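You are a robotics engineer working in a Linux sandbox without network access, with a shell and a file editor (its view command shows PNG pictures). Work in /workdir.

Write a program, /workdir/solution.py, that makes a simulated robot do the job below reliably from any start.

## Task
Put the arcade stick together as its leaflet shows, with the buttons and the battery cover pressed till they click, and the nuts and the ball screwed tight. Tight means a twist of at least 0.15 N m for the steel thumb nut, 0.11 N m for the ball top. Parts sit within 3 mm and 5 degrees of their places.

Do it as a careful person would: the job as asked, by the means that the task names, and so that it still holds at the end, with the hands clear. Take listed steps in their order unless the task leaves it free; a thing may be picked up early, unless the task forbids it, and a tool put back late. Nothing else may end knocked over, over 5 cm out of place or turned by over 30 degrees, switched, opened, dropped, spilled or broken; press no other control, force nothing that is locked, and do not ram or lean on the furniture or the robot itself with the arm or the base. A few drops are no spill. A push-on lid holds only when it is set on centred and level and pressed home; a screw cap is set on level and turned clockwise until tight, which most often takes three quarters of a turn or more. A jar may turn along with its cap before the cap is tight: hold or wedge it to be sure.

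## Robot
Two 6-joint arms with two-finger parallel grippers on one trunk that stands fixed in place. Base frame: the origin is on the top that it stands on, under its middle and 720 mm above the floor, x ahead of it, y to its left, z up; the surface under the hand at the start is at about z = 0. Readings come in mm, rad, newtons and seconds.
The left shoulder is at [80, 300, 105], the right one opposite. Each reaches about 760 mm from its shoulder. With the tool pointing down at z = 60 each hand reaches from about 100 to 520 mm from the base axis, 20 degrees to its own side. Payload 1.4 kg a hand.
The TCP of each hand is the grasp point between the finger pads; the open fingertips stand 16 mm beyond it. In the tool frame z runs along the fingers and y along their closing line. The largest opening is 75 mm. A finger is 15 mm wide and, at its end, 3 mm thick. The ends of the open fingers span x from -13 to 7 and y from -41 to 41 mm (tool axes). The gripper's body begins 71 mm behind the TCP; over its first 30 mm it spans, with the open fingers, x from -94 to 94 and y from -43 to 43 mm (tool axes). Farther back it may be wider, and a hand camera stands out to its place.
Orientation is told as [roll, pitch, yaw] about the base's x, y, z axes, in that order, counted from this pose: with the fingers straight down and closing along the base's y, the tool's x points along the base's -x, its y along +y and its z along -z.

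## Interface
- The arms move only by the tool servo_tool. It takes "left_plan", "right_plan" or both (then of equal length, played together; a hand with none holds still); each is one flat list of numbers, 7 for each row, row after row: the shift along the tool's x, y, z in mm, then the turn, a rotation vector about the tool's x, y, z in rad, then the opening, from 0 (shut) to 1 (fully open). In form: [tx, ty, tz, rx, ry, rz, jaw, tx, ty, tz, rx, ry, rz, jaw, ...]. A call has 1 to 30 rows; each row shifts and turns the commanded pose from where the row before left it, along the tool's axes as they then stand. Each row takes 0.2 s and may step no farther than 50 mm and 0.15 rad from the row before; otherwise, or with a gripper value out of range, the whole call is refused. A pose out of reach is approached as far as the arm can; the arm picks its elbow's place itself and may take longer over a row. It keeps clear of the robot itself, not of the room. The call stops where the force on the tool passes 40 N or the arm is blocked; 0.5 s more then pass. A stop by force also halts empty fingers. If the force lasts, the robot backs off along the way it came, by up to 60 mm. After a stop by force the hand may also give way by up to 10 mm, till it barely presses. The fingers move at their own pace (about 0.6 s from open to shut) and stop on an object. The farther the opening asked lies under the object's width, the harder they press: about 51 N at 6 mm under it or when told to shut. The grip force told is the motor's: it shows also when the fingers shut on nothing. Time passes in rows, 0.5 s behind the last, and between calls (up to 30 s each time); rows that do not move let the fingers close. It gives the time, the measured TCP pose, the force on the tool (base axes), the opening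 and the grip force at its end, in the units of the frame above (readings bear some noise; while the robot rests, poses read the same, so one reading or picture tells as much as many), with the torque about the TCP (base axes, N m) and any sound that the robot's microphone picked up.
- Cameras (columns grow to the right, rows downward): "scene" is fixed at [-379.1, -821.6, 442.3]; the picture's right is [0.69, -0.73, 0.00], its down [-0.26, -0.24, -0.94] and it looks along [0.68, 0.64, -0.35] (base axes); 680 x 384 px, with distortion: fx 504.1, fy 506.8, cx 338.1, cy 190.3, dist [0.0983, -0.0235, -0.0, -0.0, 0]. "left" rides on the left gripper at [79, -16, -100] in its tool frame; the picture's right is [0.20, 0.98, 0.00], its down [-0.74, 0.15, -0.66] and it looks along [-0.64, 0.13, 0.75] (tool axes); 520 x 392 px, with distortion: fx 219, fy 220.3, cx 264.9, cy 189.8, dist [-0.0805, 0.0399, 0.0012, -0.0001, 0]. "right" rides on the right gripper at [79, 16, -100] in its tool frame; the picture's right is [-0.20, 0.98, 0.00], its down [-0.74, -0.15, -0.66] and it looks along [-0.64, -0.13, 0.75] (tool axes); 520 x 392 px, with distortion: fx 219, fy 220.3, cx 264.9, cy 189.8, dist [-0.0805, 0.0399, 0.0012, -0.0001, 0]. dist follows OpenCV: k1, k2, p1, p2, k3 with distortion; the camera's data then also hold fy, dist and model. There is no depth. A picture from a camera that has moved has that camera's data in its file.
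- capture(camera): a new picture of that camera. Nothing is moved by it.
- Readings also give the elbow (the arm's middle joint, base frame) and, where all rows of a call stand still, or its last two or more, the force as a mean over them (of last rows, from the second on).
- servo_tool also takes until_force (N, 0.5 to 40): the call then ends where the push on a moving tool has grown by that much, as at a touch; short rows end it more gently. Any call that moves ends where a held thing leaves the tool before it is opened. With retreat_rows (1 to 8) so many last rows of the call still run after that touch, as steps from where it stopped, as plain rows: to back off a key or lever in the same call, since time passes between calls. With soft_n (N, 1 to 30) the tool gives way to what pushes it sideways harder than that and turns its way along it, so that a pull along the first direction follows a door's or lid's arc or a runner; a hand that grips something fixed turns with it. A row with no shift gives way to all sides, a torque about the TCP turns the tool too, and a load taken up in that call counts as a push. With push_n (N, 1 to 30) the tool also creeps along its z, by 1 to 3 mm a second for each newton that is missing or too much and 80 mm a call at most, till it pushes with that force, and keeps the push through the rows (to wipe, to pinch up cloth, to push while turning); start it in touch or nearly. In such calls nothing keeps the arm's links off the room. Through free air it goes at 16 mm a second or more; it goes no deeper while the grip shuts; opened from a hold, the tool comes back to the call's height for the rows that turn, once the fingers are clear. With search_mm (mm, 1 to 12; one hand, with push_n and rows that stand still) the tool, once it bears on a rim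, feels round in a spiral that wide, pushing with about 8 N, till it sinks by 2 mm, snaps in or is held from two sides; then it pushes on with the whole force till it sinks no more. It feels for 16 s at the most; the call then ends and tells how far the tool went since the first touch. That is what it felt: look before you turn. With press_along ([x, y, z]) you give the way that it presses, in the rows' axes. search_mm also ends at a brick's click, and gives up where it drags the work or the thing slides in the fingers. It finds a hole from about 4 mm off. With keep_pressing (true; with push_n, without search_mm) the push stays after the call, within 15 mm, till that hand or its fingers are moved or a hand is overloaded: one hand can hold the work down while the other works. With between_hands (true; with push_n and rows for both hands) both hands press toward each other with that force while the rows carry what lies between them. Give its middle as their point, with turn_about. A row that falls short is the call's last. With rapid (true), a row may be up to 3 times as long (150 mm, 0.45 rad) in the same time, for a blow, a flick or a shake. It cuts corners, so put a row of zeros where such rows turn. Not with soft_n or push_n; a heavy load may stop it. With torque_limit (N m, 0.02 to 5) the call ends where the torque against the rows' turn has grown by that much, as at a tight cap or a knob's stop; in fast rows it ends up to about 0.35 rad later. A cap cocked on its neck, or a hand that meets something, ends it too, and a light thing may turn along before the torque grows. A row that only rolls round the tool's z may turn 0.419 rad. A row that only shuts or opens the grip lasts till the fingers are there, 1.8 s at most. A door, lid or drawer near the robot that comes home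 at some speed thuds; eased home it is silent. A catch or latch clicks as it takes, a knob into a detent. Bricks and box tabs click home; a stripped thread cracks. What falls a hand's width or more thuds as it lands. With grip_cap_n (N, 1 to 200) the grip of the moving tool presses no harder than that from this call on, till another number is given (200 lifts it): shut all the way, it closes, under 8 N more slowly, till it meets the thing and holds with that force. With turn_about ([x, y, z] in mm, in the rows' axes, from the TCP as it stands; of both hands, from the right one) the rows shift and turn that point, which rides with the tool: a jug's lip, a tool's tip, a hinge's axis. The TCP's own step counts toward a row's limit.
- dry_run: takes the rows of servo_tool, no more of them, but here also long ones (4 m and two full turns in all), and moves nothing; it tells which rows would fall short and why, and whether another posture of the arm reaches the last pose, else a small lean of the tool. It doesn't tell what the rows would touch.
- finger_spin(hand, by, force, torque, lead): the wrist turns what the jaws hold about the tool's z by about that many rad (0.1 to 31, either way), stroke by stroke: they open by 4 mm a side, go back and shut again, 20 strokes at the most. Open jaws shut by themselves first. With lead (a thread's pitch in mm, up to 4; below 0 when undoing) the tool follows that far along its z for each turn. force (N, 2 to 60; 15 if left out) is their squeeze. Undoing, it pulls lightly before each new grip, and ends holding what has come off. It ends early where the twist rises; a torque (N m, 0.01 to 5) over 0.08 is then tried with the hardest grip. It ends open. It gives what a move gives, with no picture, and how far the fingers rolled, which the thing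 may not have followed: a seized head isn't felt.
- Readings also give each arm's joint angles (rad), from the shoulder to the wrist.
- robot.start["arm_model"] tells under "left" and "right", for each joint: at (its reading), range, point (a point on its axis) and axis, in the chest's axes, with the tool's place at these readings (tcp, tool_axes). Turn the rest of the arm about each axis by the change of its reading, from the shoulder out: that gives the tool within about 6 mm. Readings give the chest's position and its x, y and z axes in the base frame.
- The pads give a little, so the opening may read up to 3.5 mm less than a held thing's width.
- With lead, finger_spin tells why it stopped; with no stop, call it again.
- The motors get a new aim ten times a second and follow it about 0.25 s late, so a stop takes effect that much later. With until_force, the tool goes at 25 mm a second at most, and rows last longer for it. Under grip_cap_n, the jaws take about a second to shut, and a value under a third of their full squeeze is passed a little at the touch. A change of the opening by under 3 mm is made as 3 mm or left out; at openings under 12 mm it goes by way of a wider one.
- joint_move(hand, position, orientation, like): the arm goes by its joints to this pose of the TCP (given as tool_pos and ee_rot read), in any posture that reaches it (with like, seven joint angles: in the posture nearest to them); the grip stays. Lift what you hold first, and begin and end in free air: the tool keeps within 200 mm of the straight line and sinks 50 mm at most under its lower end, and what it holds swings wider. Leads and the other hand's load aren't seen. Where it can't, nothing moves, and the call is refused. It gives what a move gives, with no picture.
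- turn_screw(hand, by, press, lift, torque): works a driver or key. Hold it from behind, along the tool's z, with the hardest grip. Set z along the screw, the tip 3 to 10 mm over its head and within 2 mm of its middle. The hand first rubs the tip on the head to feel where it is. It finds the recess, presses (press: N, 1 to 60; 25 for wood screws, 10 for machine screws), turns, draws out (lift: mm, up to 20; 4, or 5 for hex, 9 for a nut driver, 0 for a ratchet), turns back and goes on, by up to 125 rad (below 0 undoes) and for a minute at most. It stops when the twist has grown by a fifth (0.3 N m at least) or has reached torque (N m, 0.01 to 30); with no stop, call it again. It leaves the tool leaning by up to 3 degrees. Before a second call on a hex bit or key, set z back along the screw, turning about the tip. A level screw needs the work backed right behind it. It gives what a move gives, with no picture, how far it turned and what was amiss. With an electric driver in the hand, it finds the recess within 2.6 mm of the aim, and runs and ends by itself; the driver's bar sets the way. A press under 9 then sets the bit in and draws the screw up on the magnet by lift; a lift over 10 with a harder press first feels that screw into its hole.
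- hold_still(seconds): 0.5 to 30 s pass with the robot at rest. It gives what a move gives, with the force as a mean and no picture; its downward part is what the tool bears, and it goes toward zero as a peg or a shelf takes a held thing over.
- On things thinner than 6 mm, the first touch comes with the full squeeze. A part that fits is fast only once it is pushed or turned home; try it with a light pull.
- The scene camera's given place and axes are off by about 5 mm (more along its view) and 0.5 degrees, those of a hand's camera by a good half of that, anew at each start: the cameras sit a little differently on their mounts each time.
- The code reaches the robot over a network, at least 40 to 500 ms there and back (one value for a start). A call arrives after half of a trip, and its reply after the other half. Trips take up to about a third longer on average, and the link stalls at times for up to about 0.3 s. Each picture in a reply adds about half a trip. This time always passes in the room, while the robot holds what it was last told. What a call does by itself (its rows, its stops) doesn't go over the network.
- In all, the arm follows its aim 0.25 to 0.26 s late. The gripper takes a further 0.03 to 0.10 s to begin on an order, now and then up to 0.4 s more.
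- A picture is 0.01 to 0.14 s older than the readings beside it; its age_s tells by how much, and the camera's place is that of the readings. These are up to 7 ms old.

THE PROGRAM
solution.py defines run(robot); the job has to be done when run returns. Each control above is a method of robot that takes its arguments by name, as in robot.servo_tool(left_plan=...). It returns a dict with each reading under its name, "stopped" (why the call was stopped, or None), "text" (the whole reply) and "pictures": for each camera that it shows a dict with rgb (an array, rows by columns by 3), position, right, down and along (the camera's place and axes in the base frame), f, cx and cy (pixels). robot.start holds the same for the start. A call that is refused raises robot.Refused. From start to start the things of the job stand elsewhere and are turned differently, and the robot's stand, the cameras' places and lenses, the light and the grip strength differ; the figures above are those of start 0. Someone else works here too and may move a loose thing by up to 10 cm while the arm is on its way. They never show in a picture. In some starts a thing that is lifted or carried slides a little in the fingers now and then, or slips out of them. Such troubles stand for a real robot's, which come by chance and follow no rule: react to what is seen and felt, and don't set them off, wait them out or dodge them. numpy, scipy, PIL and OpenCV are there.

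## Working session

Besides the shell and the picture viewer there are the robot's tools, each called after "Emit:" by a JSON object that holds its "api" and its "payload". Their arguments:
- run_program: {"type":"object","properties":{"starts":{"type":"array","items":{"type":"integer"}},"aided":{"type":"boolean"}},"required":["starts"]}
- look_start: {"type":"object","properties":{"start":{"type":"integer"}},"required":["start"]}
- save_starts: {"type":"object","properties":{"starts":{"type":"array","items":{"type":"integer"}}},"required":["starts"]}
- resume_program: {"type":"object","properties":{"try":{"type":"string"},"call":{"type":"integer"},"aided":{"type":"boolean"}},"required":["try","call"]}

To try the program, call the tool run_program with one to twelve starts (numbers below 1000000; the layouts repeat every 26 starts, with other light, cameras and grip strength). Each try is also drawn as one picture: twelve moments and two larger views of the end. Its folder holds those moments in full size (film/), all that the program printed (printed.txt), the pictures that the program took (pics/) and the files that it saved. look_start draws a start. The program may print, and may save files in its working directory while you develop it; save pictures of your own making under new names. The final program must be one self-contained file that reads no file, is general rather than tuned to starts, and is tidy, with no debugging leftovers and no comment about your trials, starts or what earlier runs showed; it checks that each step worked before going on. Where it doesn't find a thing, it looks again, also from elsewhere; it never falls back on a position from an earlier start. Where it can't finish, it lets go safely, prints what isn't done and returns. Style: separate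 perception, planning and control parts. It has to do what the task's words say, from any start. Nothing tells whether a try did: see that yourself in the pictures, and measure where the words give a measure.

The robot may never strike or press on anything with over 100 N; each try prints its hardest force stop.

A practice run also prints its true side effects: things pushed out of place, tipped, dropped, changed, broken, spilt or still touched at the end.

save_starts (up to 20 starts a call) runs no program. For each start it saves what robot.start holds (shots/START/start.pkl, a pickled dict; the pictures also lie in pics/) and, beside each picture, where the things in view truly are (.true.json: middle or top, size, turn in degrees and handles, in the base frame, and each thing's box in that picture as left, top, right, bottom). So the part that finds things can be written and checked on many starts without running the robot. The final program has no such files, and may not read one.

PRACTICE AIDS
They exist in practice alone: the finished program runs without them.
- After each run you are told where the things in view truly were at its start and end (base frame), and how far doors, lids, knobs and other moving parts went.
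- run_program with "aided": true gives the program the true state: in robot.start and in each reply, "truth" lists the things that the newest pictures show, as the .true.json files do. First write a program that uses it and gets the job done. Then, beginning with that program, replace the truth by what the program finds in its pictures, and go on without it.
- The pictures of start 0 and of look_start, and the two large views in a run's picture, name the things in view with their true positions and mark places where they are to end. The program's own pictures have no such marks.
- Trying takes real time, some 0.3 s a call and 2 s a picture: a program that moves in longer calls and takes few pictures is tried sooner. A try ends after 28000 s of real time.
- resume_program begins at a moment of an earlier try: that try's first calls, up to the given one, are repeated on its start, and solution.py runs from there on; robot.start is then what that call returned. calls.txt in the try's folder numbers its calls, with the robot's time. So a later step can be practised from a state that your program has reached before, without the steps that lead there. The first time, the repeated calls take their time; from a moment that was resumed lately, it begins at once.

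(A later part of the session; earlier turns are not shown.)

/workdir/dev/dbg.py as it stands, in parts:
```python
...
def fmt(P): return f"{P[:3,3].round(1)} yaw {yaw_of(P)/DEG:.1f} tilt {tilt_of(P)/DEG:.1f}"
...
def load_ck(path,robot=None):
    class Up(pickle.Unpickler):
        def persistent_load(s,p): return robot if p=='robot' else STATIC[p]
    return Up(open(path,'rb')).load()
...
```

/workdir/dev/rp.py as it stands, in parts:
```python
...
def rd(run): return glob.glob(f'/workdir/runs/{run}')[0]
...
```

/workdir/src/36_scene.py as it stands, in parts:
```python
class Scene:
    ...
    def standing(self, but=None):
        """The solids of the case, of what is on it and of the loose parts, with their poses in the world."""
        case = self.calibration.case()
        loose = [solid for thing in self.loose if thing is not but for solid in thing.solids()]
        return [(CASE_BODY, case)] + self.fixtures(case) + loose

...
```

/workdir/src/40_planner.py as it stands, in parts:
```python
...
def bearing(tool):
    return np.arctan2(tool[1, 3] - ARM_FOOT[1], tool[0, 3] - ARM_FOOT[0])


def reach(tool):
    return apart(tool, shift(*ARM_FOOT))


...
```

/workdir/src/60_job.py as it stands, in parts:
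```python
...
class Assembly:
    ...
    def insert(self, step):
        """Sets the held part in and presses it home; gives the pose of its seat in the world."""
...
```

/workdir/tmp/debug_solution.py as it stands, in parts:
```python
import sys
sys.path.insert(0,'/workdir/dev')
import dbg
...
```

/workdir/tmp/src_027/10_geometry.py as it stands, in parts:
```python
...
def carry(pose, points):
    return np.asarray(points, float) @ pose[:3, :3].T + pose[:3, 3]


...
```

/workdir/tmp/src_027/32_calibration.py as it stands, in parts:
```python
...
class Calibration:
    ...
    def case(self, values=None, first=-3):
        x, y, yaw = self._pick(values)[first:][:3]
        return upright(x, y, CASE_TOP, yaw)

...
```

```bash
cd /workdir; cat dev/lib.py dev/rp.py dev/sub.py; cat dev/t22.py dev/t23.py dev/t21.py; ls start0 start0/pics; ls shots 2>/dev/null | head -30
```

```text
import glob,pickle,json,sys,os
for _f in sorted(glob.glob('/workdir/src/*.py')):
    exec(compile(open(_f).read(),_f,'exec'),globals())
from mont import mont
np.set_printoptions(precision=2,suppress=True,linewidth=200)
def overlay(pic,items,box=None,scale=4,gamma=.7):
    """items: list of (pixels,colour)"""
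    allp=np.vstack([i[0] for i in items]) if items else None
    if box is None:
        c=(allp.min(0)+allp.max(0))/2;h=max(np.ptp(allp,axis=0).max()/2+8,10);box=(c[0]-h,c[1]-h,c[0]+h,c[1]+h);scale=scale*75/(2*h)
    W=int((box[2]-box[0])*scale);H=int((box[3]-box[1])*scale)
    M=np.array([[scale,0,-box[0]*scale],[0,scale,-box[1]*scale]],float)
    im=cv2.warpAffine((255*(pic.rgb[:,:,::-1]/255.)**gamma).astype(np.uint8),M,(W,H),flags=cv2.INTER_CUBIC)
    for p,col in items:
        for u in p@M[:,:2].T+M[:,2]: cv2.circle(im,(int(u[0]*16),int(u[1]*16)),16,col,-1,cv2.LINE_AA,4)
    return im
def truth_of(st):
    T={}
    for c in ('scene','left','right'):
        for t in json.load(open(f'/workdir/shots/{st%26}/pics/000_{c}.true.json'))['things']: T[(t['name'],tuple(t['centre']))]=t
    return list(T.values())
"""replay helpers"""
from dbg import *
import dbg
dbg.F[0]=open('/dev/null','w')
KN={st.kind.name:st.kind for st in LEAFLET}
def rd(run): return glob.glob(f'/workdir/runs/{run}')[0]
def shots(run): return pickle.load(open(rd(run)+'/shots.pkl','rb'))
def pic(run,n):
    N=[s['n'] for s in shots(run)];P=sorted((f[:-4] for f in glob.glob(f'{rd(run)}/pics/*_right.png')),key=lambda f:int(os.path.basename(f).split('_')[0]))
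    f=P[len(P)-len(N)+N.index(n)];d=json.load(open(f+'.json'));d['rgb']=cv2.imread(f+'.png')[:,:,::-1].copy();return Picture(d)
def get(run,n,prev=True):
    S=shots(run);i=[s['n'] for s in S].index(n);s=S[i]
    j,_=load_ck(f"{rd(run)}/ck_{s['step']}.pkl");dbg.A[0]=j
    if len(s['values'])==len(j.calibration.values): j.calibration.values=s['values']
    return j,Shot(pic(run,n),Stance(**s['stance']),s['held'] and Thing(KN[s['held'][0]],s['held'][1],.85)),s
def draw(sh,items,scale=2,box=(0,0,520,392)): return overlay(sh.picture,items,box,scale)
def sub(p,*pairs):
    p='/workdir/'+p;s=open(p).read()
    for a,b in zip(pairs[::2],pairs[1::2]):
        assert a in s,(p,a)
        s=s.replace(a,b)
    open(p,'w').write(s)
from rp import *
from sv import KINDS
out=[]
for run in sys.argv[1:]:
    S=shots(run);P=sorted((f[:-4] for f in glob.glob(f'{rd(run)}/pics/*_right.png')),key=lambda f:int(os.path.basename(f).split('_')[0]))
    for step in range(16):
        I=[i for i,s in enumerate(S) if s['step']==step and s['held']]
        if not I: continue
        i0=I[0];kind=LEAFLET[step].kind;errs=[];mono=[]
        for i in [i0,i0+1]:
            s=S[i]
            if not s['held']: continue
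            j,sh,_=get(run,s['n']);cal=j.calibration
            exp,cov=cal.case_in_view(sh.stance);f=j.scene._fit_case(sh,exp,cov+Scene.CASE_SHIFT,8.)
            t=[t for t in s['truth'] if KINDS.get(t['name']) is kind and t['foot_top_z'][0]>48]
            if not t or f.support<.6: continue
            t=max(t,key=lambda t:t['foot_top_z'][0])
            H=S[i0]['held'][1];inc=inverse(f.pose)@inverse(cal.seat())@H
            errs.append(inc[2,3]+46-(t['foot_top_z'][0]+t['foot_top_z'][1]-kind.height)/2)
        if not errs: continue
        g=S[i0-1];j,sh,_=get(run,g['n']);cal=j.calibration;tool=cal.tool(sh.stance.joints,sh.stance.drive);pose=tool@S[i0]['held'][1]
        v=j.scene.view(sh)
        f=v.fit(kind.pieces,pose,upright_spread(kind,5,2,5),2.);f=v.fit(kind.pieces,f.pose,upright_spread(kind,5,2,5),2.)
        dz=f.pose[2,3]-pose[2,3];sd=np.sqrt(np.linalg.inv(f.information[:3,:3]+np.eye(3)*1e-3)[2,2])
        out.append((run,step,reach(tool),np.mean(errs),np.mean(errs)+dz,sd,f.support))
        print('%s %2d %-14s r%3.0f plane %5.1f  size %5.1f sd %.1f sup %.2f'%(run,step,kind.name,reach(tool),np.mean(errs),np.mean(errs)+dz,sd,f.support),np.round(errs,1))
from rp import *
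from sv import KINDS
for run in sys.argv[1:]:
    S=[s for s in shots(run) if s['step']==15 and s['held'] and s['truth']]
    j,_=load_ck(f"{rd(run)}/ck_15.pkl");cal=j.calibration;R=[]
    for s in S:
        b=[t for t in s['truth'] if t['name']=='ball top'];js=[t for t in s['truth'] if t['name']=='joystick unit']
        if not b or not js: continue
        cal.values=s['values'];st=Stance(**s['stance']);T=cal.tool(st.joints,st.drive)@s['held'][1]
        est=T[:3,3]-carry(cal.case(),[-87.2,-8.2,0])
        R.append(np.r_[s['n'],est,np.array(b[0]['centre'][:2])-js[0]['centre'][:2],b[0]['foot_top_z'][0]-46,b[0]['tilt'],tilt_of(T)/DEG,js[0]['tilt']])
    R=np.array(R);print(run);print(R[:20]);print('mean truth-est',(R[1:14,4:7]-R[1:14,1:4]).mean(0))
from sv import *
import time,re
class FA:
    tool=hand_pose((280,-300,150),0)
    def may_pass(s,w,o): return True
s=int(sys.argv[1]);k=int(sys.argv[2])
L,cal,truth=load(s);sc=Scene(cal);shots=[Shot(Picture(l['data']),Stance(**l['stance'])) for l in L]
sc.take_stock(shots,[st.kind for st in LEAFLET]);sc.map_clutter(shots);fa=FA();pl=Planner(sc,fa)
if k: sc.loose=[t for t in sc.loose if t.kind is not BATTERY]
st=LEAFLET[k];t=next(t for t in sc.loose if t.kind is st.kind);O=[]
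c0=pl.cheapest
pl.cheapest=lambda o,*a,**k:(O.extend(o),c0(o,*a,**k))[1]
pl.grasp(t,st)
for c,T in sorted(O,key=lambda o:o[0])[:22]:
    r=inverse(t.pose)@T
    print('%.1f r%.0f roll%.0f lean%.0f skew%.0f w%.0f cl%.0f st%.1f foot%.0f'%(c,reach(T),wrap(yaw_of(T@FINGERS_DOWN)-bearing(T))/DEG,-np.arcsin(r[2,0])/DEG,t.kind.skew(r)/DEG,t.kind.width(r),min(99,pl.clearance(T,t.kind.width(r)+12,pl.obstacles(t.pose,t))),pl.strain(T),pl.foot_room(T)),[(round(c,1),round(pl.strain(U),1),round(pl.clearance(U,40,pl.obstacles(U))),round(reach(U))) for c,U in pl._placings(st,inverse(r))] if not t.kind.skew(r) else '')
start0:
pics

start0/pics:
000_left.json
000_left.png
000_right.json
000_right.png
000_scene.json
000_scene.png
0
1
10
11
12
13
14
15
16
17
18
19
2
20
21
22
23
24
25
3
4
5
6
7
8
9
```

View /workdir/start0/pics/000_scene.png

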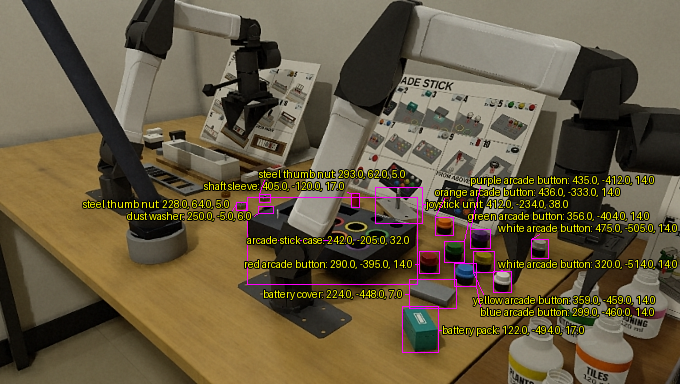

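```bash
cd /workdir; OMP_NUM_THREADS=1 python dev/sm.py -v 030_start2 030_start8 2>&1 | cut -c1-260 | head -60
```

```text
030_start2 end t 2100 survey ['16 / 16']
   0 battery pack   r-75 l-0 c15 g0.97 set(0.9 -0.7) in1 [-0.9 -0.7 -8.2]
   1 battery cover  |1x GAVEUP the battery cover could not be set in |372x may_pass False #69 r 96 73.4 |7x TROUBLE the hand finds no way to a place
   2 white button   r1 l-0 c26 g1.00 set(0.2 0.7) in1 [-0.6 -0.4 -8.7] snap F13.6 z-17.7
   3 white button   r-6 l8 c25 g1.00 set(0.3 -0.1) in1 [ -0.2 -0.6 -10.3] snap F16.1 z-17.8
   4 green button   r8 l-0 c14 g0.98 set(0.1 1.4) in1 [ -0.5 -0.1 -10.1] snap F14.9 z-17.4
   5 yellow button  r4 l-0 c26 g0.98 set(0.7 0.3) inFAIL1 [-0. -1.8 -1.4] set(0.3 0.1) in1 [-0. 0.2 -7.4] snap F14.6 z-17.5
   6 red button     r1 l-0 c31 g0.98 set(0.6 -1.1) inFAIL1 [-1.9 0.8 -1.4] set(0.5 0.6) in1 [-0.3 -0.5 -8.4] snap F13.8 z-17.8
   7 purple button  r-2 l-0 c16 g1.00 set(0.5 0.0) in1 [-0. -0.2 -7.8] snap F10.4 z-17.6
   8 orange button  r44 l-0 c14 g0.89 set(0.7 1.7) in1 [ -0.5 -0.8 -10.9] snap F16. z-17.3
   9 blue button    r-5 l-0 c53 g1.00 set(0.6 0.0) in1 [-0.5 -0.3 -9.7] snap F14.1 z-17.6
   10 joystick unit r-54 l8 c18 g0.89 set(0.5 0.3) in1 [ 0.1 -0.4 -13.9]
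   11 thumb nut     r-16 l24 c16 g0.89 set(0.8 -0.4) in1 [ 2. -1.5 13.1] turns6.1 strokes 18 stops 1 Mz 0.38
   12 thumb nut     r5 l16 c22 g1.00 set(0.7 0.2) inFAIL1 [-1.6 2.9 18. ] set(0.7 -0.7) in1 [ 0.5 -1.5 12.7] turns6.2 strokes 12 stops 1 Mz 0.48
   13 shaft sleeve  r-4 l16 c17 g0.83 set(0.6 -0.9) in1 [ 1.1 -2.3 34.1]
   14 dust washer   r-63 l-0 c51 g0.97 set(0.3 0.6) in1 [ 1.5 -0.7 31.9]
   15 ball top      r4 l8 c23 PLANS4 g0.91 g0.87 set(0.5 0.2) inFAIL1 [-2.9 1. 53.9] set(0.2 1.0) inFAIL1 [-2.8 0.7 53.7] set(0.7 -1.6) inFAIL1 [ 2.4 -2.2 53.2] set(0.4 -0.4) inFAIL1 [-1.5 0.3 53.6] set(0.5 1.4) inFAIL1 [-2. 0.4 53.6] set(0.2 0.8) inFAIL1 [ 1.
030_start24 end t 50 survey []
030_start8 end t 1545 survey ['16 / 16']
   0 battery pack   r96 l-0 c61 g1.00 set(0.8 0.2) in1 [-2.2 0.1 -9.6] |1x SLID [-1.63 -0.11 41.53] axis [ 2.7 -0.9] 
   1 battery cover  r-76 l-0 c23 g0.83 set(0.5 -1.1) inFAIL1 [ 0.4 -0. 7.1] set(0.6 -0.2) inFAIL1 [ 1. -0.7 7.3] set(0.7 0.8) inFAIL1 [ 1.7 -1.5 6.9] set(0.7 -0.1) in1 [-1. 0.1 1.3] snap F13.9 z-3.5 |1x SLID [ 0.67  0.1  20.01] axis [ 4.  -0.3] 
   2 white button   r6 l-0 c49 g1.00 set(0.6 -0.6) in1 [-1.4 -0.2 -9.9] snap F15.7 z-17.3
   3 white button   r-3 l-0 c24 g0.97 set(0.5 1.4) in1 [-1.3 0.3 -8.4] snap F13.1 z-18.1
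   4 green button   r11 l-0 c15 g0.95 set(0.8 -0.8) in1 [ 0.3 -0.2 -9.8] snap F13.6 z-17.
   5 yellow button  r-7 l-0 c55 g0.95 set(0.6 0.4) in1 [ 0.2 -0.1 -9.4] snap F15.3 z-17.1
   6 red button     r4 l-0 c28 g0.96 set(1.2 0.8) in1 [ 0.4 -0.2 -8.2] snap F14.6 z-17.4
   7 purple button  r6 l16 c63 g1.00 set(0.1 0.7) in1 [-0.2 -1. -8.2] snap F10.3 z-16.1
   8 orange button  r6 l8 c14 g0.88 set(0.6 -1.0) in1 [ 0.4 -0.9 -9. ] snap F12. z-15.9
   9 blue button    r1 l-0 c60 g0.98 set(0.6 0.0) in1 [-0. 0.3 -8.9] snap F14. z-17.
   10 joystick unit r-35 l16 c18 g0.77 set(0.7 -0.9) in1 [ -1. -1.6 -12.7]
   11 thumb nut     r2 l8 c15 PLANS6 g0.86 g0.71 g0.92 set(0.2 0.2) inFAIL1 [ 0.8 -0.6 17.3] set(0.4 -0.3) inFAIL1 [-0.3 1. 21.3] set(0.3 0.8) inFAIL1 [-0.7 -0.6 21.1] set(1.2 -0.6) inFAIL1 [-0. -0.3 21.1] set(0.4 0.2) inFAIL1 [-1. 0.1 21.3] set(0.6 0.2) inFAI
   12 thumb nut     r32 l-0 c22 g0.78 set(0.7 -0.6) in1 [-0.1 1.4 11.1] turns6.0 strokes 10 stops 2 Mz 0.39 |1x SLID [-0.49 -0.23 16.54] axis [ 0.2 -0.1] 
   13 shaft sleeve  r3 l16 c24 g0.76 set(0.7 -0.5) in1 [ 0.3 -0. 36.1]
   14 dust washer   r-3 l-0 c43 g0.84 set(0.2 1.4) in1 [-0.4 1. 31.1]
   15 ball top      r-47 l24 c26 g0.60 set(0.7 -0.1) in1 [-0.2 -0.9 46.8] turns3.0 strokes 5 stops 1 Mz 0.92
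```

```bash
cd /workdir; awk '/^=== 11/,/^=== 12/' runs/030_start8/debug.txt | cut -c1-220 | head -70
```

```text
=== 11 thumb nut t 534.1
CHECKPOINT ck_11 call 328
  grasp at [468.  42.] roll -10 lean 24 clear 22 strain 0.3 r 527 foot inf skew 0
    #329 t538 n9 tcp [462.7  41.7 155.4] y30 F [-1.4 -3.  -1.8] Mz 0.03 w 35.2 g 0.1  
  shot #330
  stock 5 / 5 thumb nut d [-3.7  1.4]; thumb nut d [0. 0.]; ball top d [-3.4  2.5];
  grasp at [464.  43.] roll -10 lean 24 clear 22 strain 0.2 r 525 foot inf skew 0
    #331 t542 n7 tcp [459.2  40.1  31.5] y30 F [-0.1  0.2 -0.4] Mz -0.03 w 35.2 g 0.1  
  shot #332
  stock 5 / 5 thumb nut d [ 0.4 -1. ]; thumb nut d [0. 0.];
    #333 t544 n1 tcp [460.8  40.5  29.6] y30 F [-3.3 -1.1 -0.6] Mz -0.02 w 35.2 g 0.1  
    #334 t545 n2 tcp [459.4  41.   28.8] y30 F [1.8 1.3 1.9] Mz 0.03 w 35.2 g 0.0  
  settled 1.8 2.1
    #335 t547 n2 tcp [459.4  39.9  18.4] y30 F [0.5 1.3 1.7] Mz -0.01 w 35.2 g 0.2  
    #336 t548 n1 tcp [459.9  39.8  18.9] y30 F [ 1.1  0.6 -1.2] Mz -0.01 w 35.2 g 0.0  
    #337 t549 n1 tcp [459.5  41.   18.9] y30 F [-2.2 -3.  -0.5] Mz -0.01 w 35.2 g 0.0  
    #338 t550 n1 tcp [459.3  42.   16.6] y30 F [-0.5 -0.4  0.3] Mz 0.03 w 35.2 g 0.1  
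  settled 2.7 0.4
    #339 t552 n1 tcp [460.2  41.1  16.4] y30 F [-0.3  0.3  0.4] Mz 0.02 w 21.8 g 36.3 {'grip_cap_n': 40.0} 
  shot #340
  grasped [ 3.01 -0.04 16.66] axis [-23.3  -0.1] 0.86
    #341 t554 n3 tcp [458.7  41.1  27.2] y30 F [ 1.8  2.  -0.1] Mz 0.02 w 21.8 g 35.4  
    #342 t558 n13 tcp [ 286.4 -106.   149.7] y32 F [1.1 0.5 0.6] Mz 0.02 w 21.8 g 35.9 part [ 0.3 -1.  87.2]  
  shot #343
  case [-0.31 -0.72 -0.26 -0.04  0.04  0.14] places 1
  held same
    #344 t561 n4 tcp [ 287.6 -105.8   93.2] y32 F [-0.7 -0.2  1.5] Mz 0.0 w 21.8 g 36.0 part [-0.   0.3 30.7]  
  shot #345
  case [ 0.41 -0.25 -0.06  0.04 -0.01 -0.01] places 1
  held same
    #346 t563 n2 tcp [ 285.9 -107.4   85.2] y31 F [0.  0.6 0.7] Mz 0.0 w 21.8 g 36.1 part [ 1.6 -1.6 22.7]  
    #347 t564 n1 tcp [ 286.9 -106.3   85.6] y31 F [1.3 1.3 0.3] Mz -0.02 w 21.8 g 35.9 part [ 0.5 -0.4 23.1]  
  settled 0.2 0.2
    #348 t566 n4 tcp [ 286.7 -106.6   79.7] y31 F [0.  0.1 1.3] Mz -0.01 w 21.8 g 35.9 part [ 0.8 -0.6 17.3]  
  feel_in False
    #349 t567 n1 tcp [ 276.5 -113.7   77.5] y32 F [ 0.2 -0.8 -9.5] Mz 0.01 w 21.8 g 36.0 part [  8.2 -11.8  14.8]  
  shot #350
  case [-0.02 -0.06  0.51  0.03 -0.    0.  ] places 2
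  TROUBLE the case has moved
  TRUTH scene [('arcade stick case', [338.0, -196.0, 32.0], [0.0, 65.0], -86.0, 0), ('steel thumb nut', [357.0, 51.0, 5.0], [0.0, 9.0], -101.0, 0), ('steel thumb nut', [280.0, -112.0, 63.0], [59.0, 68.0], -99.0, 0)]
  TRUTH right [('arcade stick case', [338.0, -196.0, 32.0], [0.0, 65.0], -86.0, 0), ('steel thumb nut', [357.0, 51.0, 5.0], [0.0, 9.0], -101.0, 0), ('steel thumb nut', [280.0, -112.0, 63.0], [59.0, 68.0], -99.0, 0)]
    #353 t572 n5 tcp [ 284.5 -107.3  160.1] y33 F [-0.1 -0.8  0.1] Mz 0.01 w 0.0 g 28.1 part [-5.5  7.8 97.7]  ['stopped in row 4 (right hand): the held thing left the tool; the commanded pose is now the measured one']
  TROUBLE the thumb nut slipped out of the fingers
  TRUTH scene [('arcade stick case', [329.0, -204.0, 32.0], [0.0, 65.0], -81.0, 0), ('steel thumb nut', [357.0, 51.0, 5.0], [0.0, 9.0], -101.0, 0), ('steel thumb nut', [264.0, -125.0, 63.0], [59.0, 68.0], -88.0, 0)]
  TRUTH right [('arcade stick case', [329.0, -204.0, 32.0], [0.0, 65.0], -81.0, 0), ('steel thumb nut', [357.0, 51.0, 5.0], [0.0, 9.0], -101.0, 0), ('steel thumb nut', [264.0, -125.0, 63.0], [59.0, 68.0], -88.0, 0)]
  grasp at [358.  52.] roll -5 lean 16 clear 24 strain 0.0 r 458 foot inf skew 0
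    #356 t577 n8 tcp [357.7  48.7 152.4] y45 F [-1.7 -3.6 -2.4] Mz -0.02 w 34.9 g 0.1  
  shot #357
  stock 4 / 5 thumb nut d [-2.1  0.5]; ball top d [ 3.6 -0.8];
  grasp at [356.  53.] roll 100 lean -0 clear 47 strain 0.0 r 460 foot inf skew 0
    #358 t584 n21 tcp [355.6  51.5  31.5] y150 F [-0.6 -0.6  0.4] Mz -0.04 w 34.9 g 0.1  
  shot #359
  stock 4 / 5 thumb nut d [ 1.5 -0.8];
    #360 t586 n1 tcp [356.4  51.6  26.5] y150 F [1.5 2.1 0.7] Mz 0.01 w 34.9 g 0.1  
  settled 1.0 1.2
    #361 t588 n2 tcp [356.6  51.8  16. ] y150 F [0.7 1.1 0.6] Mz 0.0 w 34.9 g 0.0  
    #362 t589 n1 tcp [357.2  53.7  16.3] y150 F [0.4 1.5 0. ] Mz 0.01 w 34.9 g 0.0  
    #363 t590 n1 tcp [356.1  51.8  13.4] y150 F [0.6 0.8 0.3] Mz 0.0 w 34.9 g 0.1  
    #364 t591 n1 tcp [357.1  53.1  17.9] y150 F [ 0.5  1.5 -0.1] Mz 0.01 w 34.9 g 0.1  
  settled 1.3 3.1
    #365 t592 n1 tcp [357.2  53.2  17.7] y150 F [ 0.4 -0.5 -1. ] Mz 0.01 w 34.9 g 0.1  
    #366 t594 n1 tcp [357.   51.6  16. ] y150 F [1.  1.7 0.9] Mz 0.01 w 34.9 g 0.1  
  settled 0.5 -0.1
    #367 t595 n1 tcp [356.5  51.5  14.1] y150 F [-0.3  0.6  1.5] Mz -0.03 w 20.5 g 37.3 {'grip_cap_n': 40.0} 
  shot #368
  grasped [-0.35 -0.44 14.11] axis [0.  0.2] 0.71
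    #369 t597 n3 tcp [355.7  51.   26.6] y150 F [-0.1  0.  -1.6] Mz -0.01 w 20.5 g 36.4  
    #370 t604 n26 tcp [ 278.9 -110.9  146.6] y5 F [1.2 0.8 1.3] Mz 0.05 w 20.5 g 36.7 part [ 0.2 -1.5 86.5]  
  shot #371
  case [-0.1   0.02 -0.35  0.01  0.1   0.  ] places 3
```

```bash
cd /workdir; cat dev/t20.py; OMP_NUM_THREADS=1 python dev/t20.py 2>&1 | cut -c1-250; ls runs/030_start2 runs/030_start2/film
```

```text
from lib import *
for s in range(26):
    T=truth_of(s);c=[t for t in T if 'case' in t['name']][0]
    C=upright(*c['centre'][:2],46,c['yaw']*DEG)
    slots=[np.hypot(*(carry(C,[*st.place,0])[:2]-ARM_FOOT[:2])) for st in LEAFLET]
    o=[]
    for t in T:
        d=np.array(t['centre'][:2])-ARM_FOOT[:2];r=np.hypot(*d)
        if (r<175 or r>480) and 'case' not in t['name']: b=np.degrees(np.arctan2(d[1],d[0]));o.append(f"{t['name']} r{r:.0f} b{b:.0f} y{wrap((t['yaw']-b)*DEG,np.pi)/DEG:.0f}")
    print(s,'case',np.round(c['centre'][:2]),c['yaw'],'slot r %.0f..%.0f'%(min(slots),max(slots)),o)
0 case [ 242. -205.] -84.0 slot r 146..280 []
1 case [ 298. -205.] -92.0 slot r 189..331 ['battery pack r129 b-64 y-11', 'battery cover r105 b9 y89', 'steel thumb nut r501 b43 y55']
2 case [ 292. -161.] -97.0 slot r 181..356 ['shaft sleeve r488 b34 y33', 'steel thumb nut r499 b54 y33', 'steel thumb nut r513 b45 y70', 'ball top r548 b37 y56']
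3 case [ 272. -206.] -99.0 slot r 152..315 ['battery pack r127 b-56 y-18']
4 case [ 251. -213.] -94.0 slot r 139..290 ['battery pack r136 b-66 y-59', 'battery cover r175 b-43 y-58']
5 case [ 240. -211.] -87.0 slot r 139..277 ['battery pack r168 b-69 y0']
6 case [ 239. -211.] -91.0 slot r 131..279 ['battery cover r173 b-38 y-62', 'steel thumb nut r502 b45 y63']
7 case [ 296. -213.] -95.0 slot r 182..328 ['steel thumb nut r518 b36 y79']
8 case [ 345. -192.] -89.0 slot r 241..375 ['battery pack r139 b-41 y-83', 'steel thumb nut r530 b40 y39']
9 case [ 258. -207.] -95.0 slot r 144..300 ['steel thumb nut r508 b43 y25']
10 case [ 336. -203.] -91.0 slot r 228..364 ['battery cover r136 b-29 y-45', 'white arcade button r500 b-18 y-54']
11 case [ 317. -202.] -99.0 slot r 197..355 ['steel thumb nut r494 b29 y35', 'ball top r510 b38 y33']
12 case [ 275. -202.] -95.0 slot r 161..316 ['battery pack r96 b-48 y-55']
13 case [ 335. -155.] -90.0 slot r 234..389 ['shaft sleeve r522 b33 y72', 'battery cover r124 b9 y55', 'steel thumb nut r519 b51 y20', 'ball top r542 b39 y50']
14 case [ 297. -214.] -88.0 slot r 195..322 ['battery cover r111 b-49 y-14']
15 case [ 252. -203.] -98.0 slot r 133..299 []
16 case [ 305. -206.] -85.0 slot r 208..330 ['battery pack r132 b-49 y-22']
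17 case [ 261. -202.] -94.0 slot r 149..304 []
18 case [ 269. -215.] -93.0 slot r 158..303 ['battery pack r118 b-56 y-2']
19 case [ 263. -205.] -88.0 slot r 160..299 []
20 case [ 243. -205.] -92.0 slot r 134..287 ['battery pack r165 b-64 y-14', 'cover plate r737 b62 y28']
21 case [ 252. -199.] -86.0 slot r 153..293 ['battery pack r172 b-78 y15']
22 case [ 248. -209.] -90.0 slot r 142..287 ['battery cover r169 b-40 y-65']
23 case [ 248. -191.] -92.0 slot r 139..300 ['cover plate r737 b62 y28', 'switchboard base r694 b70 y20']
24 case [ 336. -145.] -93.0 slot r 233..398 ['shaft sleeve r531 b35 y39', 'ball top r535 b43 y77']
25 case [ 267. -204.] -93.0 slot r 156..307 ['steel thumb nut r518 b41 y76']
runs/030_start2:
calls.txt
ck_0.pkl
ck_1.pkl
ck_10.pkl
ck_11.pkl
ck_11s.pkl
ck_12.pkl
ck_12s.pkl
ck_13.pkl
ck_14.pkl
ck_15.pkl
ck_15s.pkl
ck_2.pkl
ck_3.pkl
ck_4.pkl
ck_5.pkl
ck_6.pkl
ck_7.pkl
ck_8.pkl
ck_9.pkl
debug.txt
film
film.png
pics
printed.txt
shots.pkl
solution.py

runs/030_start2/film:
00_0s.png
01_53s.png
02_135s.png
03_207s.png
04_319s.png
05_488s.png
06_784s.png
07_964s.png
08_1189s.png
09_1473s.png
10_1811s.png
11_2100s.png
```

```bash
cd /workdir; cat > tmp/v1.py <<'E'
import sys;sys.path.insert(0,'/workdir/dev')
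from rp import *
for run in ['030_start2','029_start1']:
    j,_=load_ck(f'{rd(run)}/ck_1.pkl')
    W=900;im=np.full((W,W,3),255,np.uint8)
    def px(p): p=np.asarray(p);return np.c_[(100-p[:,1])*1.2,(620-p[:,0])*1.2].astype(np.int32)
    for piece,pose in j.scene.standing():
        cv2.polylines(im,[cv2.convexHull(px(carry(pose,piece.points)))],True,(0,0,0),1)
    for p in px(ARM_BASE): cv2.circle(im,tuple(map(int,p)),1,(0,0,255),-1)
    for t in j.scene.loose: cv2.putText(im,t.kind.name[:9],tuple(map(int,px([t.pose[:3,3]])[0])),0,.4,(255,0,0))
    cv2.imwrite(f'/workdir/tmp/map_{run}.png',im)
    t=[t for t in j.scene.loose if t.kind is COVER][0];print(fmt(t.pose),reach(t.pose),bearing(t.pose)/DEG,fmt(j.calibration.case()))
a=np.hstack([cv2.imread(f'/workdir/tmp/map_{r}.png') for r in ['030_start2','029_start1']]);cv2.imwrite('/workdir/tmp/map.png',a)
E
OMP_NUM_THREADS=1 python tmp/v1.py
```

```text
[ 128.5 -239.     0. ] yaw 77.2 tilt 0.0 91.71310739180194 41.71745259637613 [ 281.9 -161.1   46. ] yaw -96.9 tilt 0.0Traceback (most recent call last):
  File "/workdir/tmp/v1.py", line 4, in <module>
    j,_=load_ck(f'{rd(run)}/ck_1.pkl')
        ~~~~~~~^^^^^^^^^^^^^^^^^^^^^^^
  File "/workdir/dev/dbg.py", line 71, in load_ck
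    return Up(open(path,'rb')).load()
              ~~~~^^^^^^^^^^^
FileNotFoundError: [Errno 2] No such file or directory: '/workdir/runs/029_start1/ck_1.pkl'
```

View /workdir/tmp/map.png

```text
The path /workdir/tmp/map.png does not exist. Please provide a valid path.
```

View /workdir/runs/030_start2/film/11_2100s.png

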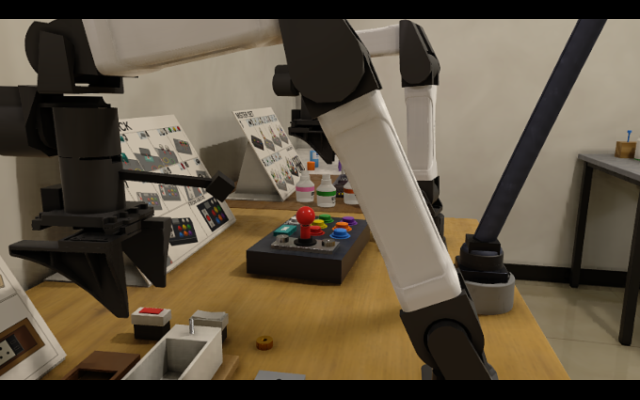

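```bash
cd /workdir; ls runs/029_start1 runs/028_start1 runs/027_start1 | head -40; sed -i "s/'029_start1'/'030_start14'/g" tmp/v1.py; OMP_NUM_THREADS=1 python tmp/v1.py
```

```text
runs/027_start1:
calls.txt
ck_0.pkl
debug.txt
film
film.png
pics
printed.txt
shots.pkl
solution.py

runs/028_start1:
calls.txt
dry.pkl
film
film.png
pics
printed.txt
solution.py

runs/029_start1:
calls.txt
dry.pkl
film
film.png
pics
printed.txt
solution.py
[ 128.5 -239.     0. ] yaw 77.2 tilt 0.0 91.71310739180194 41.71745259637613 [ 281.9 -161.1   46. ] yaw -96.9 tilt 0.0
[ 124.4 -386.2    0. ] yaw 116.4 tilt 0.0 107.60487306230841 -53.21081891390811 [ 289.6 -216.6   46. ] yaw -88.4 tilt 0.0
```

View /workdir/tmp/map.png

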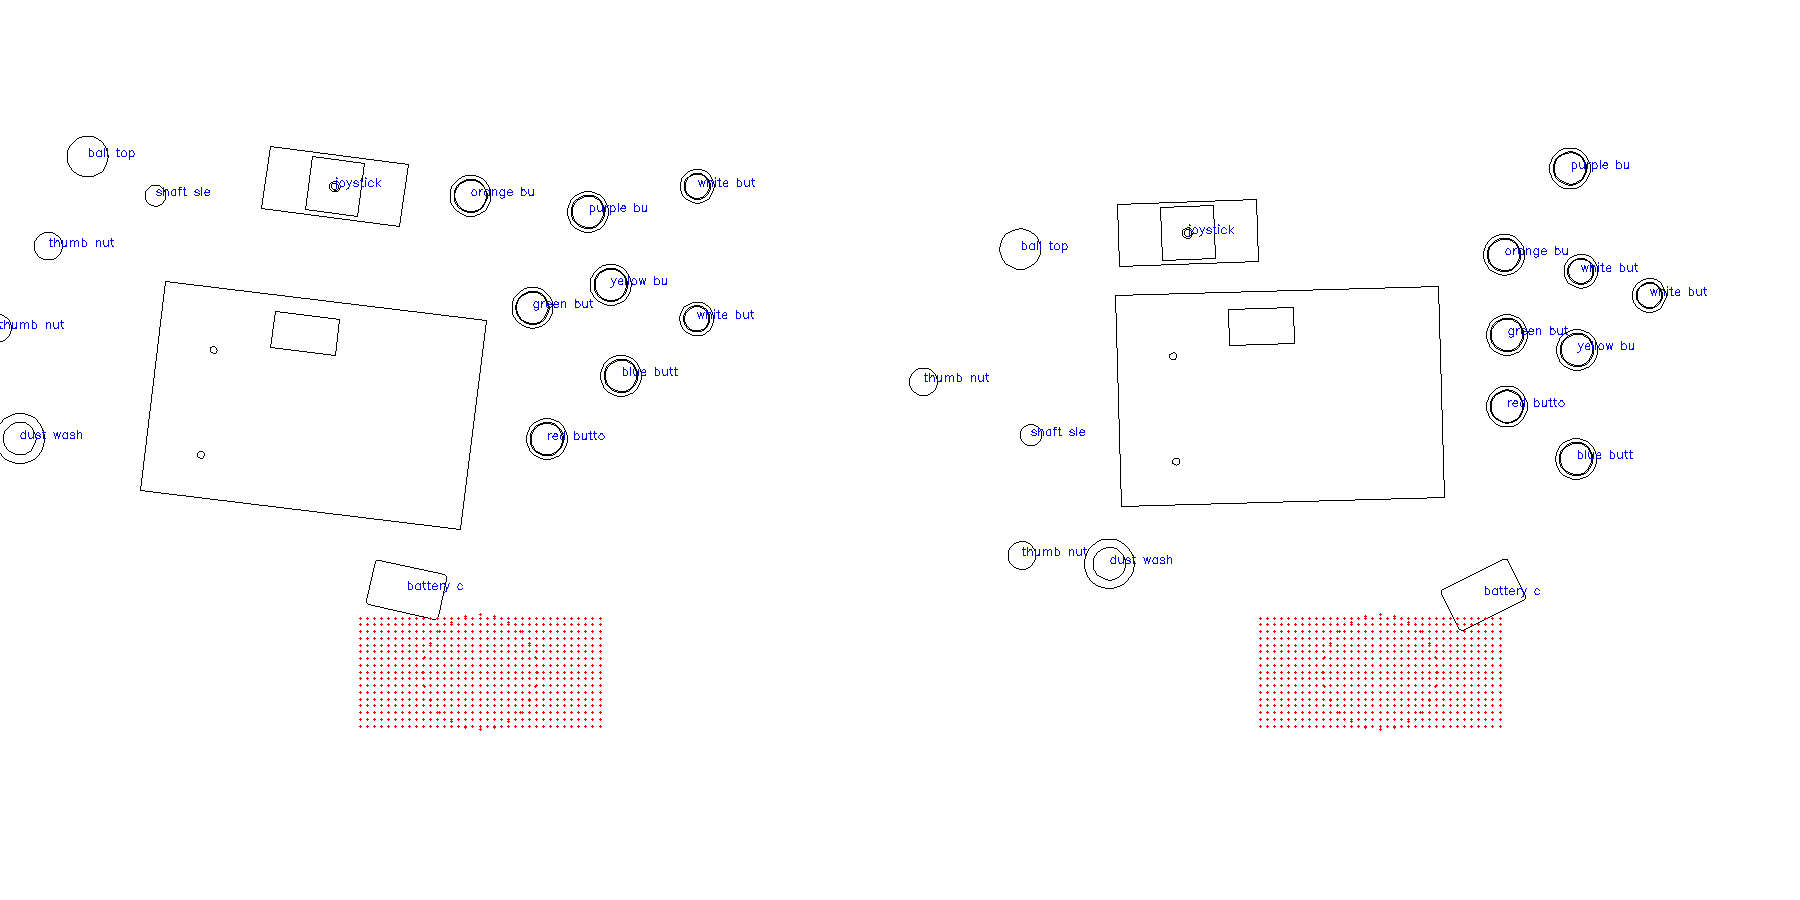

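```bash
cd /workdir; cp -r src tmp/src_030; grep -n CHECKPOINT runs/030_start2/debug.txt | head -3; sed -n '/^=== 1 /,/^=== 2 /p' runs/030_start2/debug.txt | grep -v '^    #' | head -70 | cut -c1-160; sed -n 60,75p runs/030_start2/calls.txt | cut -c1-200; cat dev/guard.py | head -50
```

```text
62:CHECKPOINT ck_0 call 37
106:CHECKPOINT ck_1 call 67
686:CHECKPOINT ck_2 call 637
=== 1 battery cover t 148.0
CHECKPOINT ck_1 call 67
  may_pass False #69 r 96 73.4
  may_pass False #70 r 97 73.4
  may_pass False #72 r 99 50.0
  may_pass False #74 r 96 73.4
  may_pass False #76 r 98 50.0
  may_pass False #77 r 99 50.0
  may_pass False #78 r 97 50.0
  may_pass False #79 r 100 50.0
  may_pass False #81 r 94 73.4
  may_pass False #82 r 91 73.4
  may_pass False #84 r 96 50.0
  may_pass False #86 r 98 73.4
  may_pass False #87 r 97 73.4
  may_pass False #88 r 94 73.4
  may_pass False #89 r 91 73.4
  may_pass False #90 r 87 73.4
  may_pass False #92 r 81 50.0
  may_pass False #93 r 100 50.0
  may_pass False #95 r 99 55.09178354961887
  may_pass False #96 r 99 55.09178354961887
  may_pass False #97 r 99 55.09178354961887
  may_pass False #99 r 84 50.0
  may_pass False #101 r 99 55.09178354961887
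  may_pass False #103 r 93 50.0
  may_pass False #105 r 99 55.09178354961887
  may_pass False #106 r 99 55.09178354961887
  may_pass False #107 r 96 55.09178354961887
  may_pass False #108 r 98 55.09178354961887
  may_pass False #110 r 98 63.96152422706631
  may_pass False #111 r 98 63.96152422706631
  may_pass False #113 r 98 55.09178354961887
  may_pass False #115 r 88 50.0
  may_pass False #117 r 99 63.96152422706631
  may_pass False #118 r 97 63.96152422706631
  may_pass False #120 r 88 73.4
  may_pass False #121 r 86 73.4
  may_pass False #123 r 97 63.96152422706631
  may_pass False #124 r 96 63.96152422706635
  may_pass False #126 r 99 55.09178354961887
  may_pass False #128 r 99 63.96152422706631
  may_pass False #130 r 89 50.0
  may_pass False #132 r 99 63.96152422706631
  may_pass False #133 r 97 63.96152422706635
  may_pass False #135 r 97 55.09178354961887
  may_pass False #136 r 95 55.09178354961887
  may_pass False #137 r 96 55.09178354961888
  may_pass False #139 r 97 63.961524227066334
  may_pass False #141 r 99 55.09178354961887
  may_pass False #142 r 85 55.09178354961888
  may_pass False #143 r 87 55.09178354961888
  may_pass False #144 r 93 55.09178354961888
  may_pass False #145 r 90 55.09178354961888
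  may_pass False #147 r 94 63.96152422706635
  may_pass False #148 r 98 63.96152422706631
  may_pass False #150 r 94 55.09178354961887
  may_pass False #152 r 98 63.96152422706635
  may_pass False #153 r 96 63.961524227066334
  may_pass False #155 r 92 55.09178354961887
  may_pass False #157 r 92 63.96152422706635
  may_pass False #159 r 87 55.09178354961887
  may_pass False #160 r 91 55.09178354961887
  may_pass False #162 r 96 63.96152422706631
  TROUBLE the hand finds no way to a place
  may_pass False #164 r 96 73.4
  may_pass False #165 r 97 73.4
  may_pass False #167 r 99 50.0
  may_pass False #169 r 96 73.4
  may_pass False #171 r 98 50.0
60 137.4 s servo_tool
61 138.6 s servo_tool
62 140.4 s servo_tool
63 142.2 s servo_tool
64 143.8 s servo_tool
65 145.0 s servo_tool
66 146.4 s servo_tool
67 148.0 s servo_tool
68 149.6 s servo_tool
69 150.1 s dry_run
70 150.6 s dry_run
71 152.7 s servo_tool
72 153.2 s dry_run
73 154.5 s servo_tool
74 155.0 s dry_run
75 156.8 s servo_tool
from lib import *
import re
def data():
    D=[]
    for run,r0,n0 in (('028',200,3),('029',220,4)):
        for b,op,z,lean,roll,t in pickle.load(open(f'/workdir/runs/{run}_start1/dry.pkl','rb')):
            m=re.search(r'\(row (\d+): (.*?); short by (\S+) mm',t)
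            if m and 'body' in m[2] and int(m[1])>n0:
                r=r0-10*(int(m[1])-n0)+float(m[3]);D.append((b,op if run=='029' else 1,z,lean,roll,r))
    return np.array(D)
D=data()
if __name__=='__main__':
    A={tuple(d[[0,2,3,4]]):d[5] for d in D if d[1]==1};d=np.array([A[tuple(x[[0,2,3,4]])]-x[5] for x in D if x[1]<1 and tuple(x[[0,2,3,4]]) in A]);print(len(D),'open-narrow',np.percentile(d,[0,10,50,75,90,100]))
    D=D[D[:,1]==1]
    T=np.array([hand_pose((r*np.cos(b*DEG),r*np.sin(b*DEG),z),(b+roll)*DEG,lean*DEG) for b,op,z,lean,roll,r in D])
    def hand_pts(p):
        Y,x0,x1,z0,z1,cx,cy,cz,ch,fy=p
        L=np.linspace(0,1,9)[:,None]
        def edges(lo,hi):
            c=np.array([[x,y,z] for x in (lo[0],hi[0]) for y in (lo[1],hi[1]) for z in (lo[2],hi[2])])
            return np.vstack([c[i]*(1-L)+c[j]*L for i in range(8) for j in range(i) if (i^j) in (1,2,4)])
        fin=np.vstack([np.array([x,s*(fy+y),z])*(1-L)+np.array([x2,s*(fy+y2),z2])*L for s in(-1,1) for (x,y,z),(x2,y2,z2) in [((6,2.4,13),(8,6.4,-16)),((8,6.4,-16),(8,21,-52)),((-6,2,13),(-28,3,-16)),((-28,3,-16),(-61,18,-52))]])
        return np.vstack([edges((x0,-Y,z0),(x1,Y,z1)),edges((cx-ch,cy-ch,cz-ch),(cx+ch,cy+ch,cz+ch)),fin])
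    def sdbox(P,c,h):
        q=np.abs(P-c)-h;return np.linalg.norm(np.maximum(q,0),axis=-1)+np.minimum(q.max(-1),0)
    def res(p,full=False):
        P=np.einsum('nij,mj->nmi',T[:,:3,:3],hand_pts(p[:10]))+T[:,None,:3,3]
        hx,hy,h,R,H,ox,mg,sx=p[10:]
        d1=sdbox(P,[ox,0,0],[hx,hy,h]).min(1)
        sw=np.array([joints_for(shift(60,-300)@t)[0] for t in T]);u=np.stack([np.cos(sw),np.sin(sw)],-1)
        Q=np.stack([(P[...,:2]*u[:,None]).sum(-1),P[...,1]*u[:,None,0]-P[...,0]*u[:,None,1],P[...,2]],-1)
        d2=sdbox(Q,[sx,0,0],[R,35,H]).min(1)
        if full: return d1,d2
        return np.minimum(d1,d2)-mg
    p0=np.array([70,-80,0,-100,-70,85,16,-105,15,37.5,45,100,57,35,135,0,8,15.]);S=np.array([10,15,15,15,10,8,3,8,5,10,10,10,10,10,15,5,5,10.])
    f=least_squares(lambda p:np.r_[res(p)/2,(p-p0)/S],p0,loss='soft_l1',diff_step=1e-3,x_scale=S,max_nfev=40)
    print(f.x);r=res(f.x);print(np.percentile(r,[0,2,10,50,90,98,100]))
    d1,d2=res(f.x,True)
    for i in np.argsort(-np.abs(r))[:25]: print(D[i],'%.1f  %.0f %.0f'%(r[i],d1[i],d2[i]))
```

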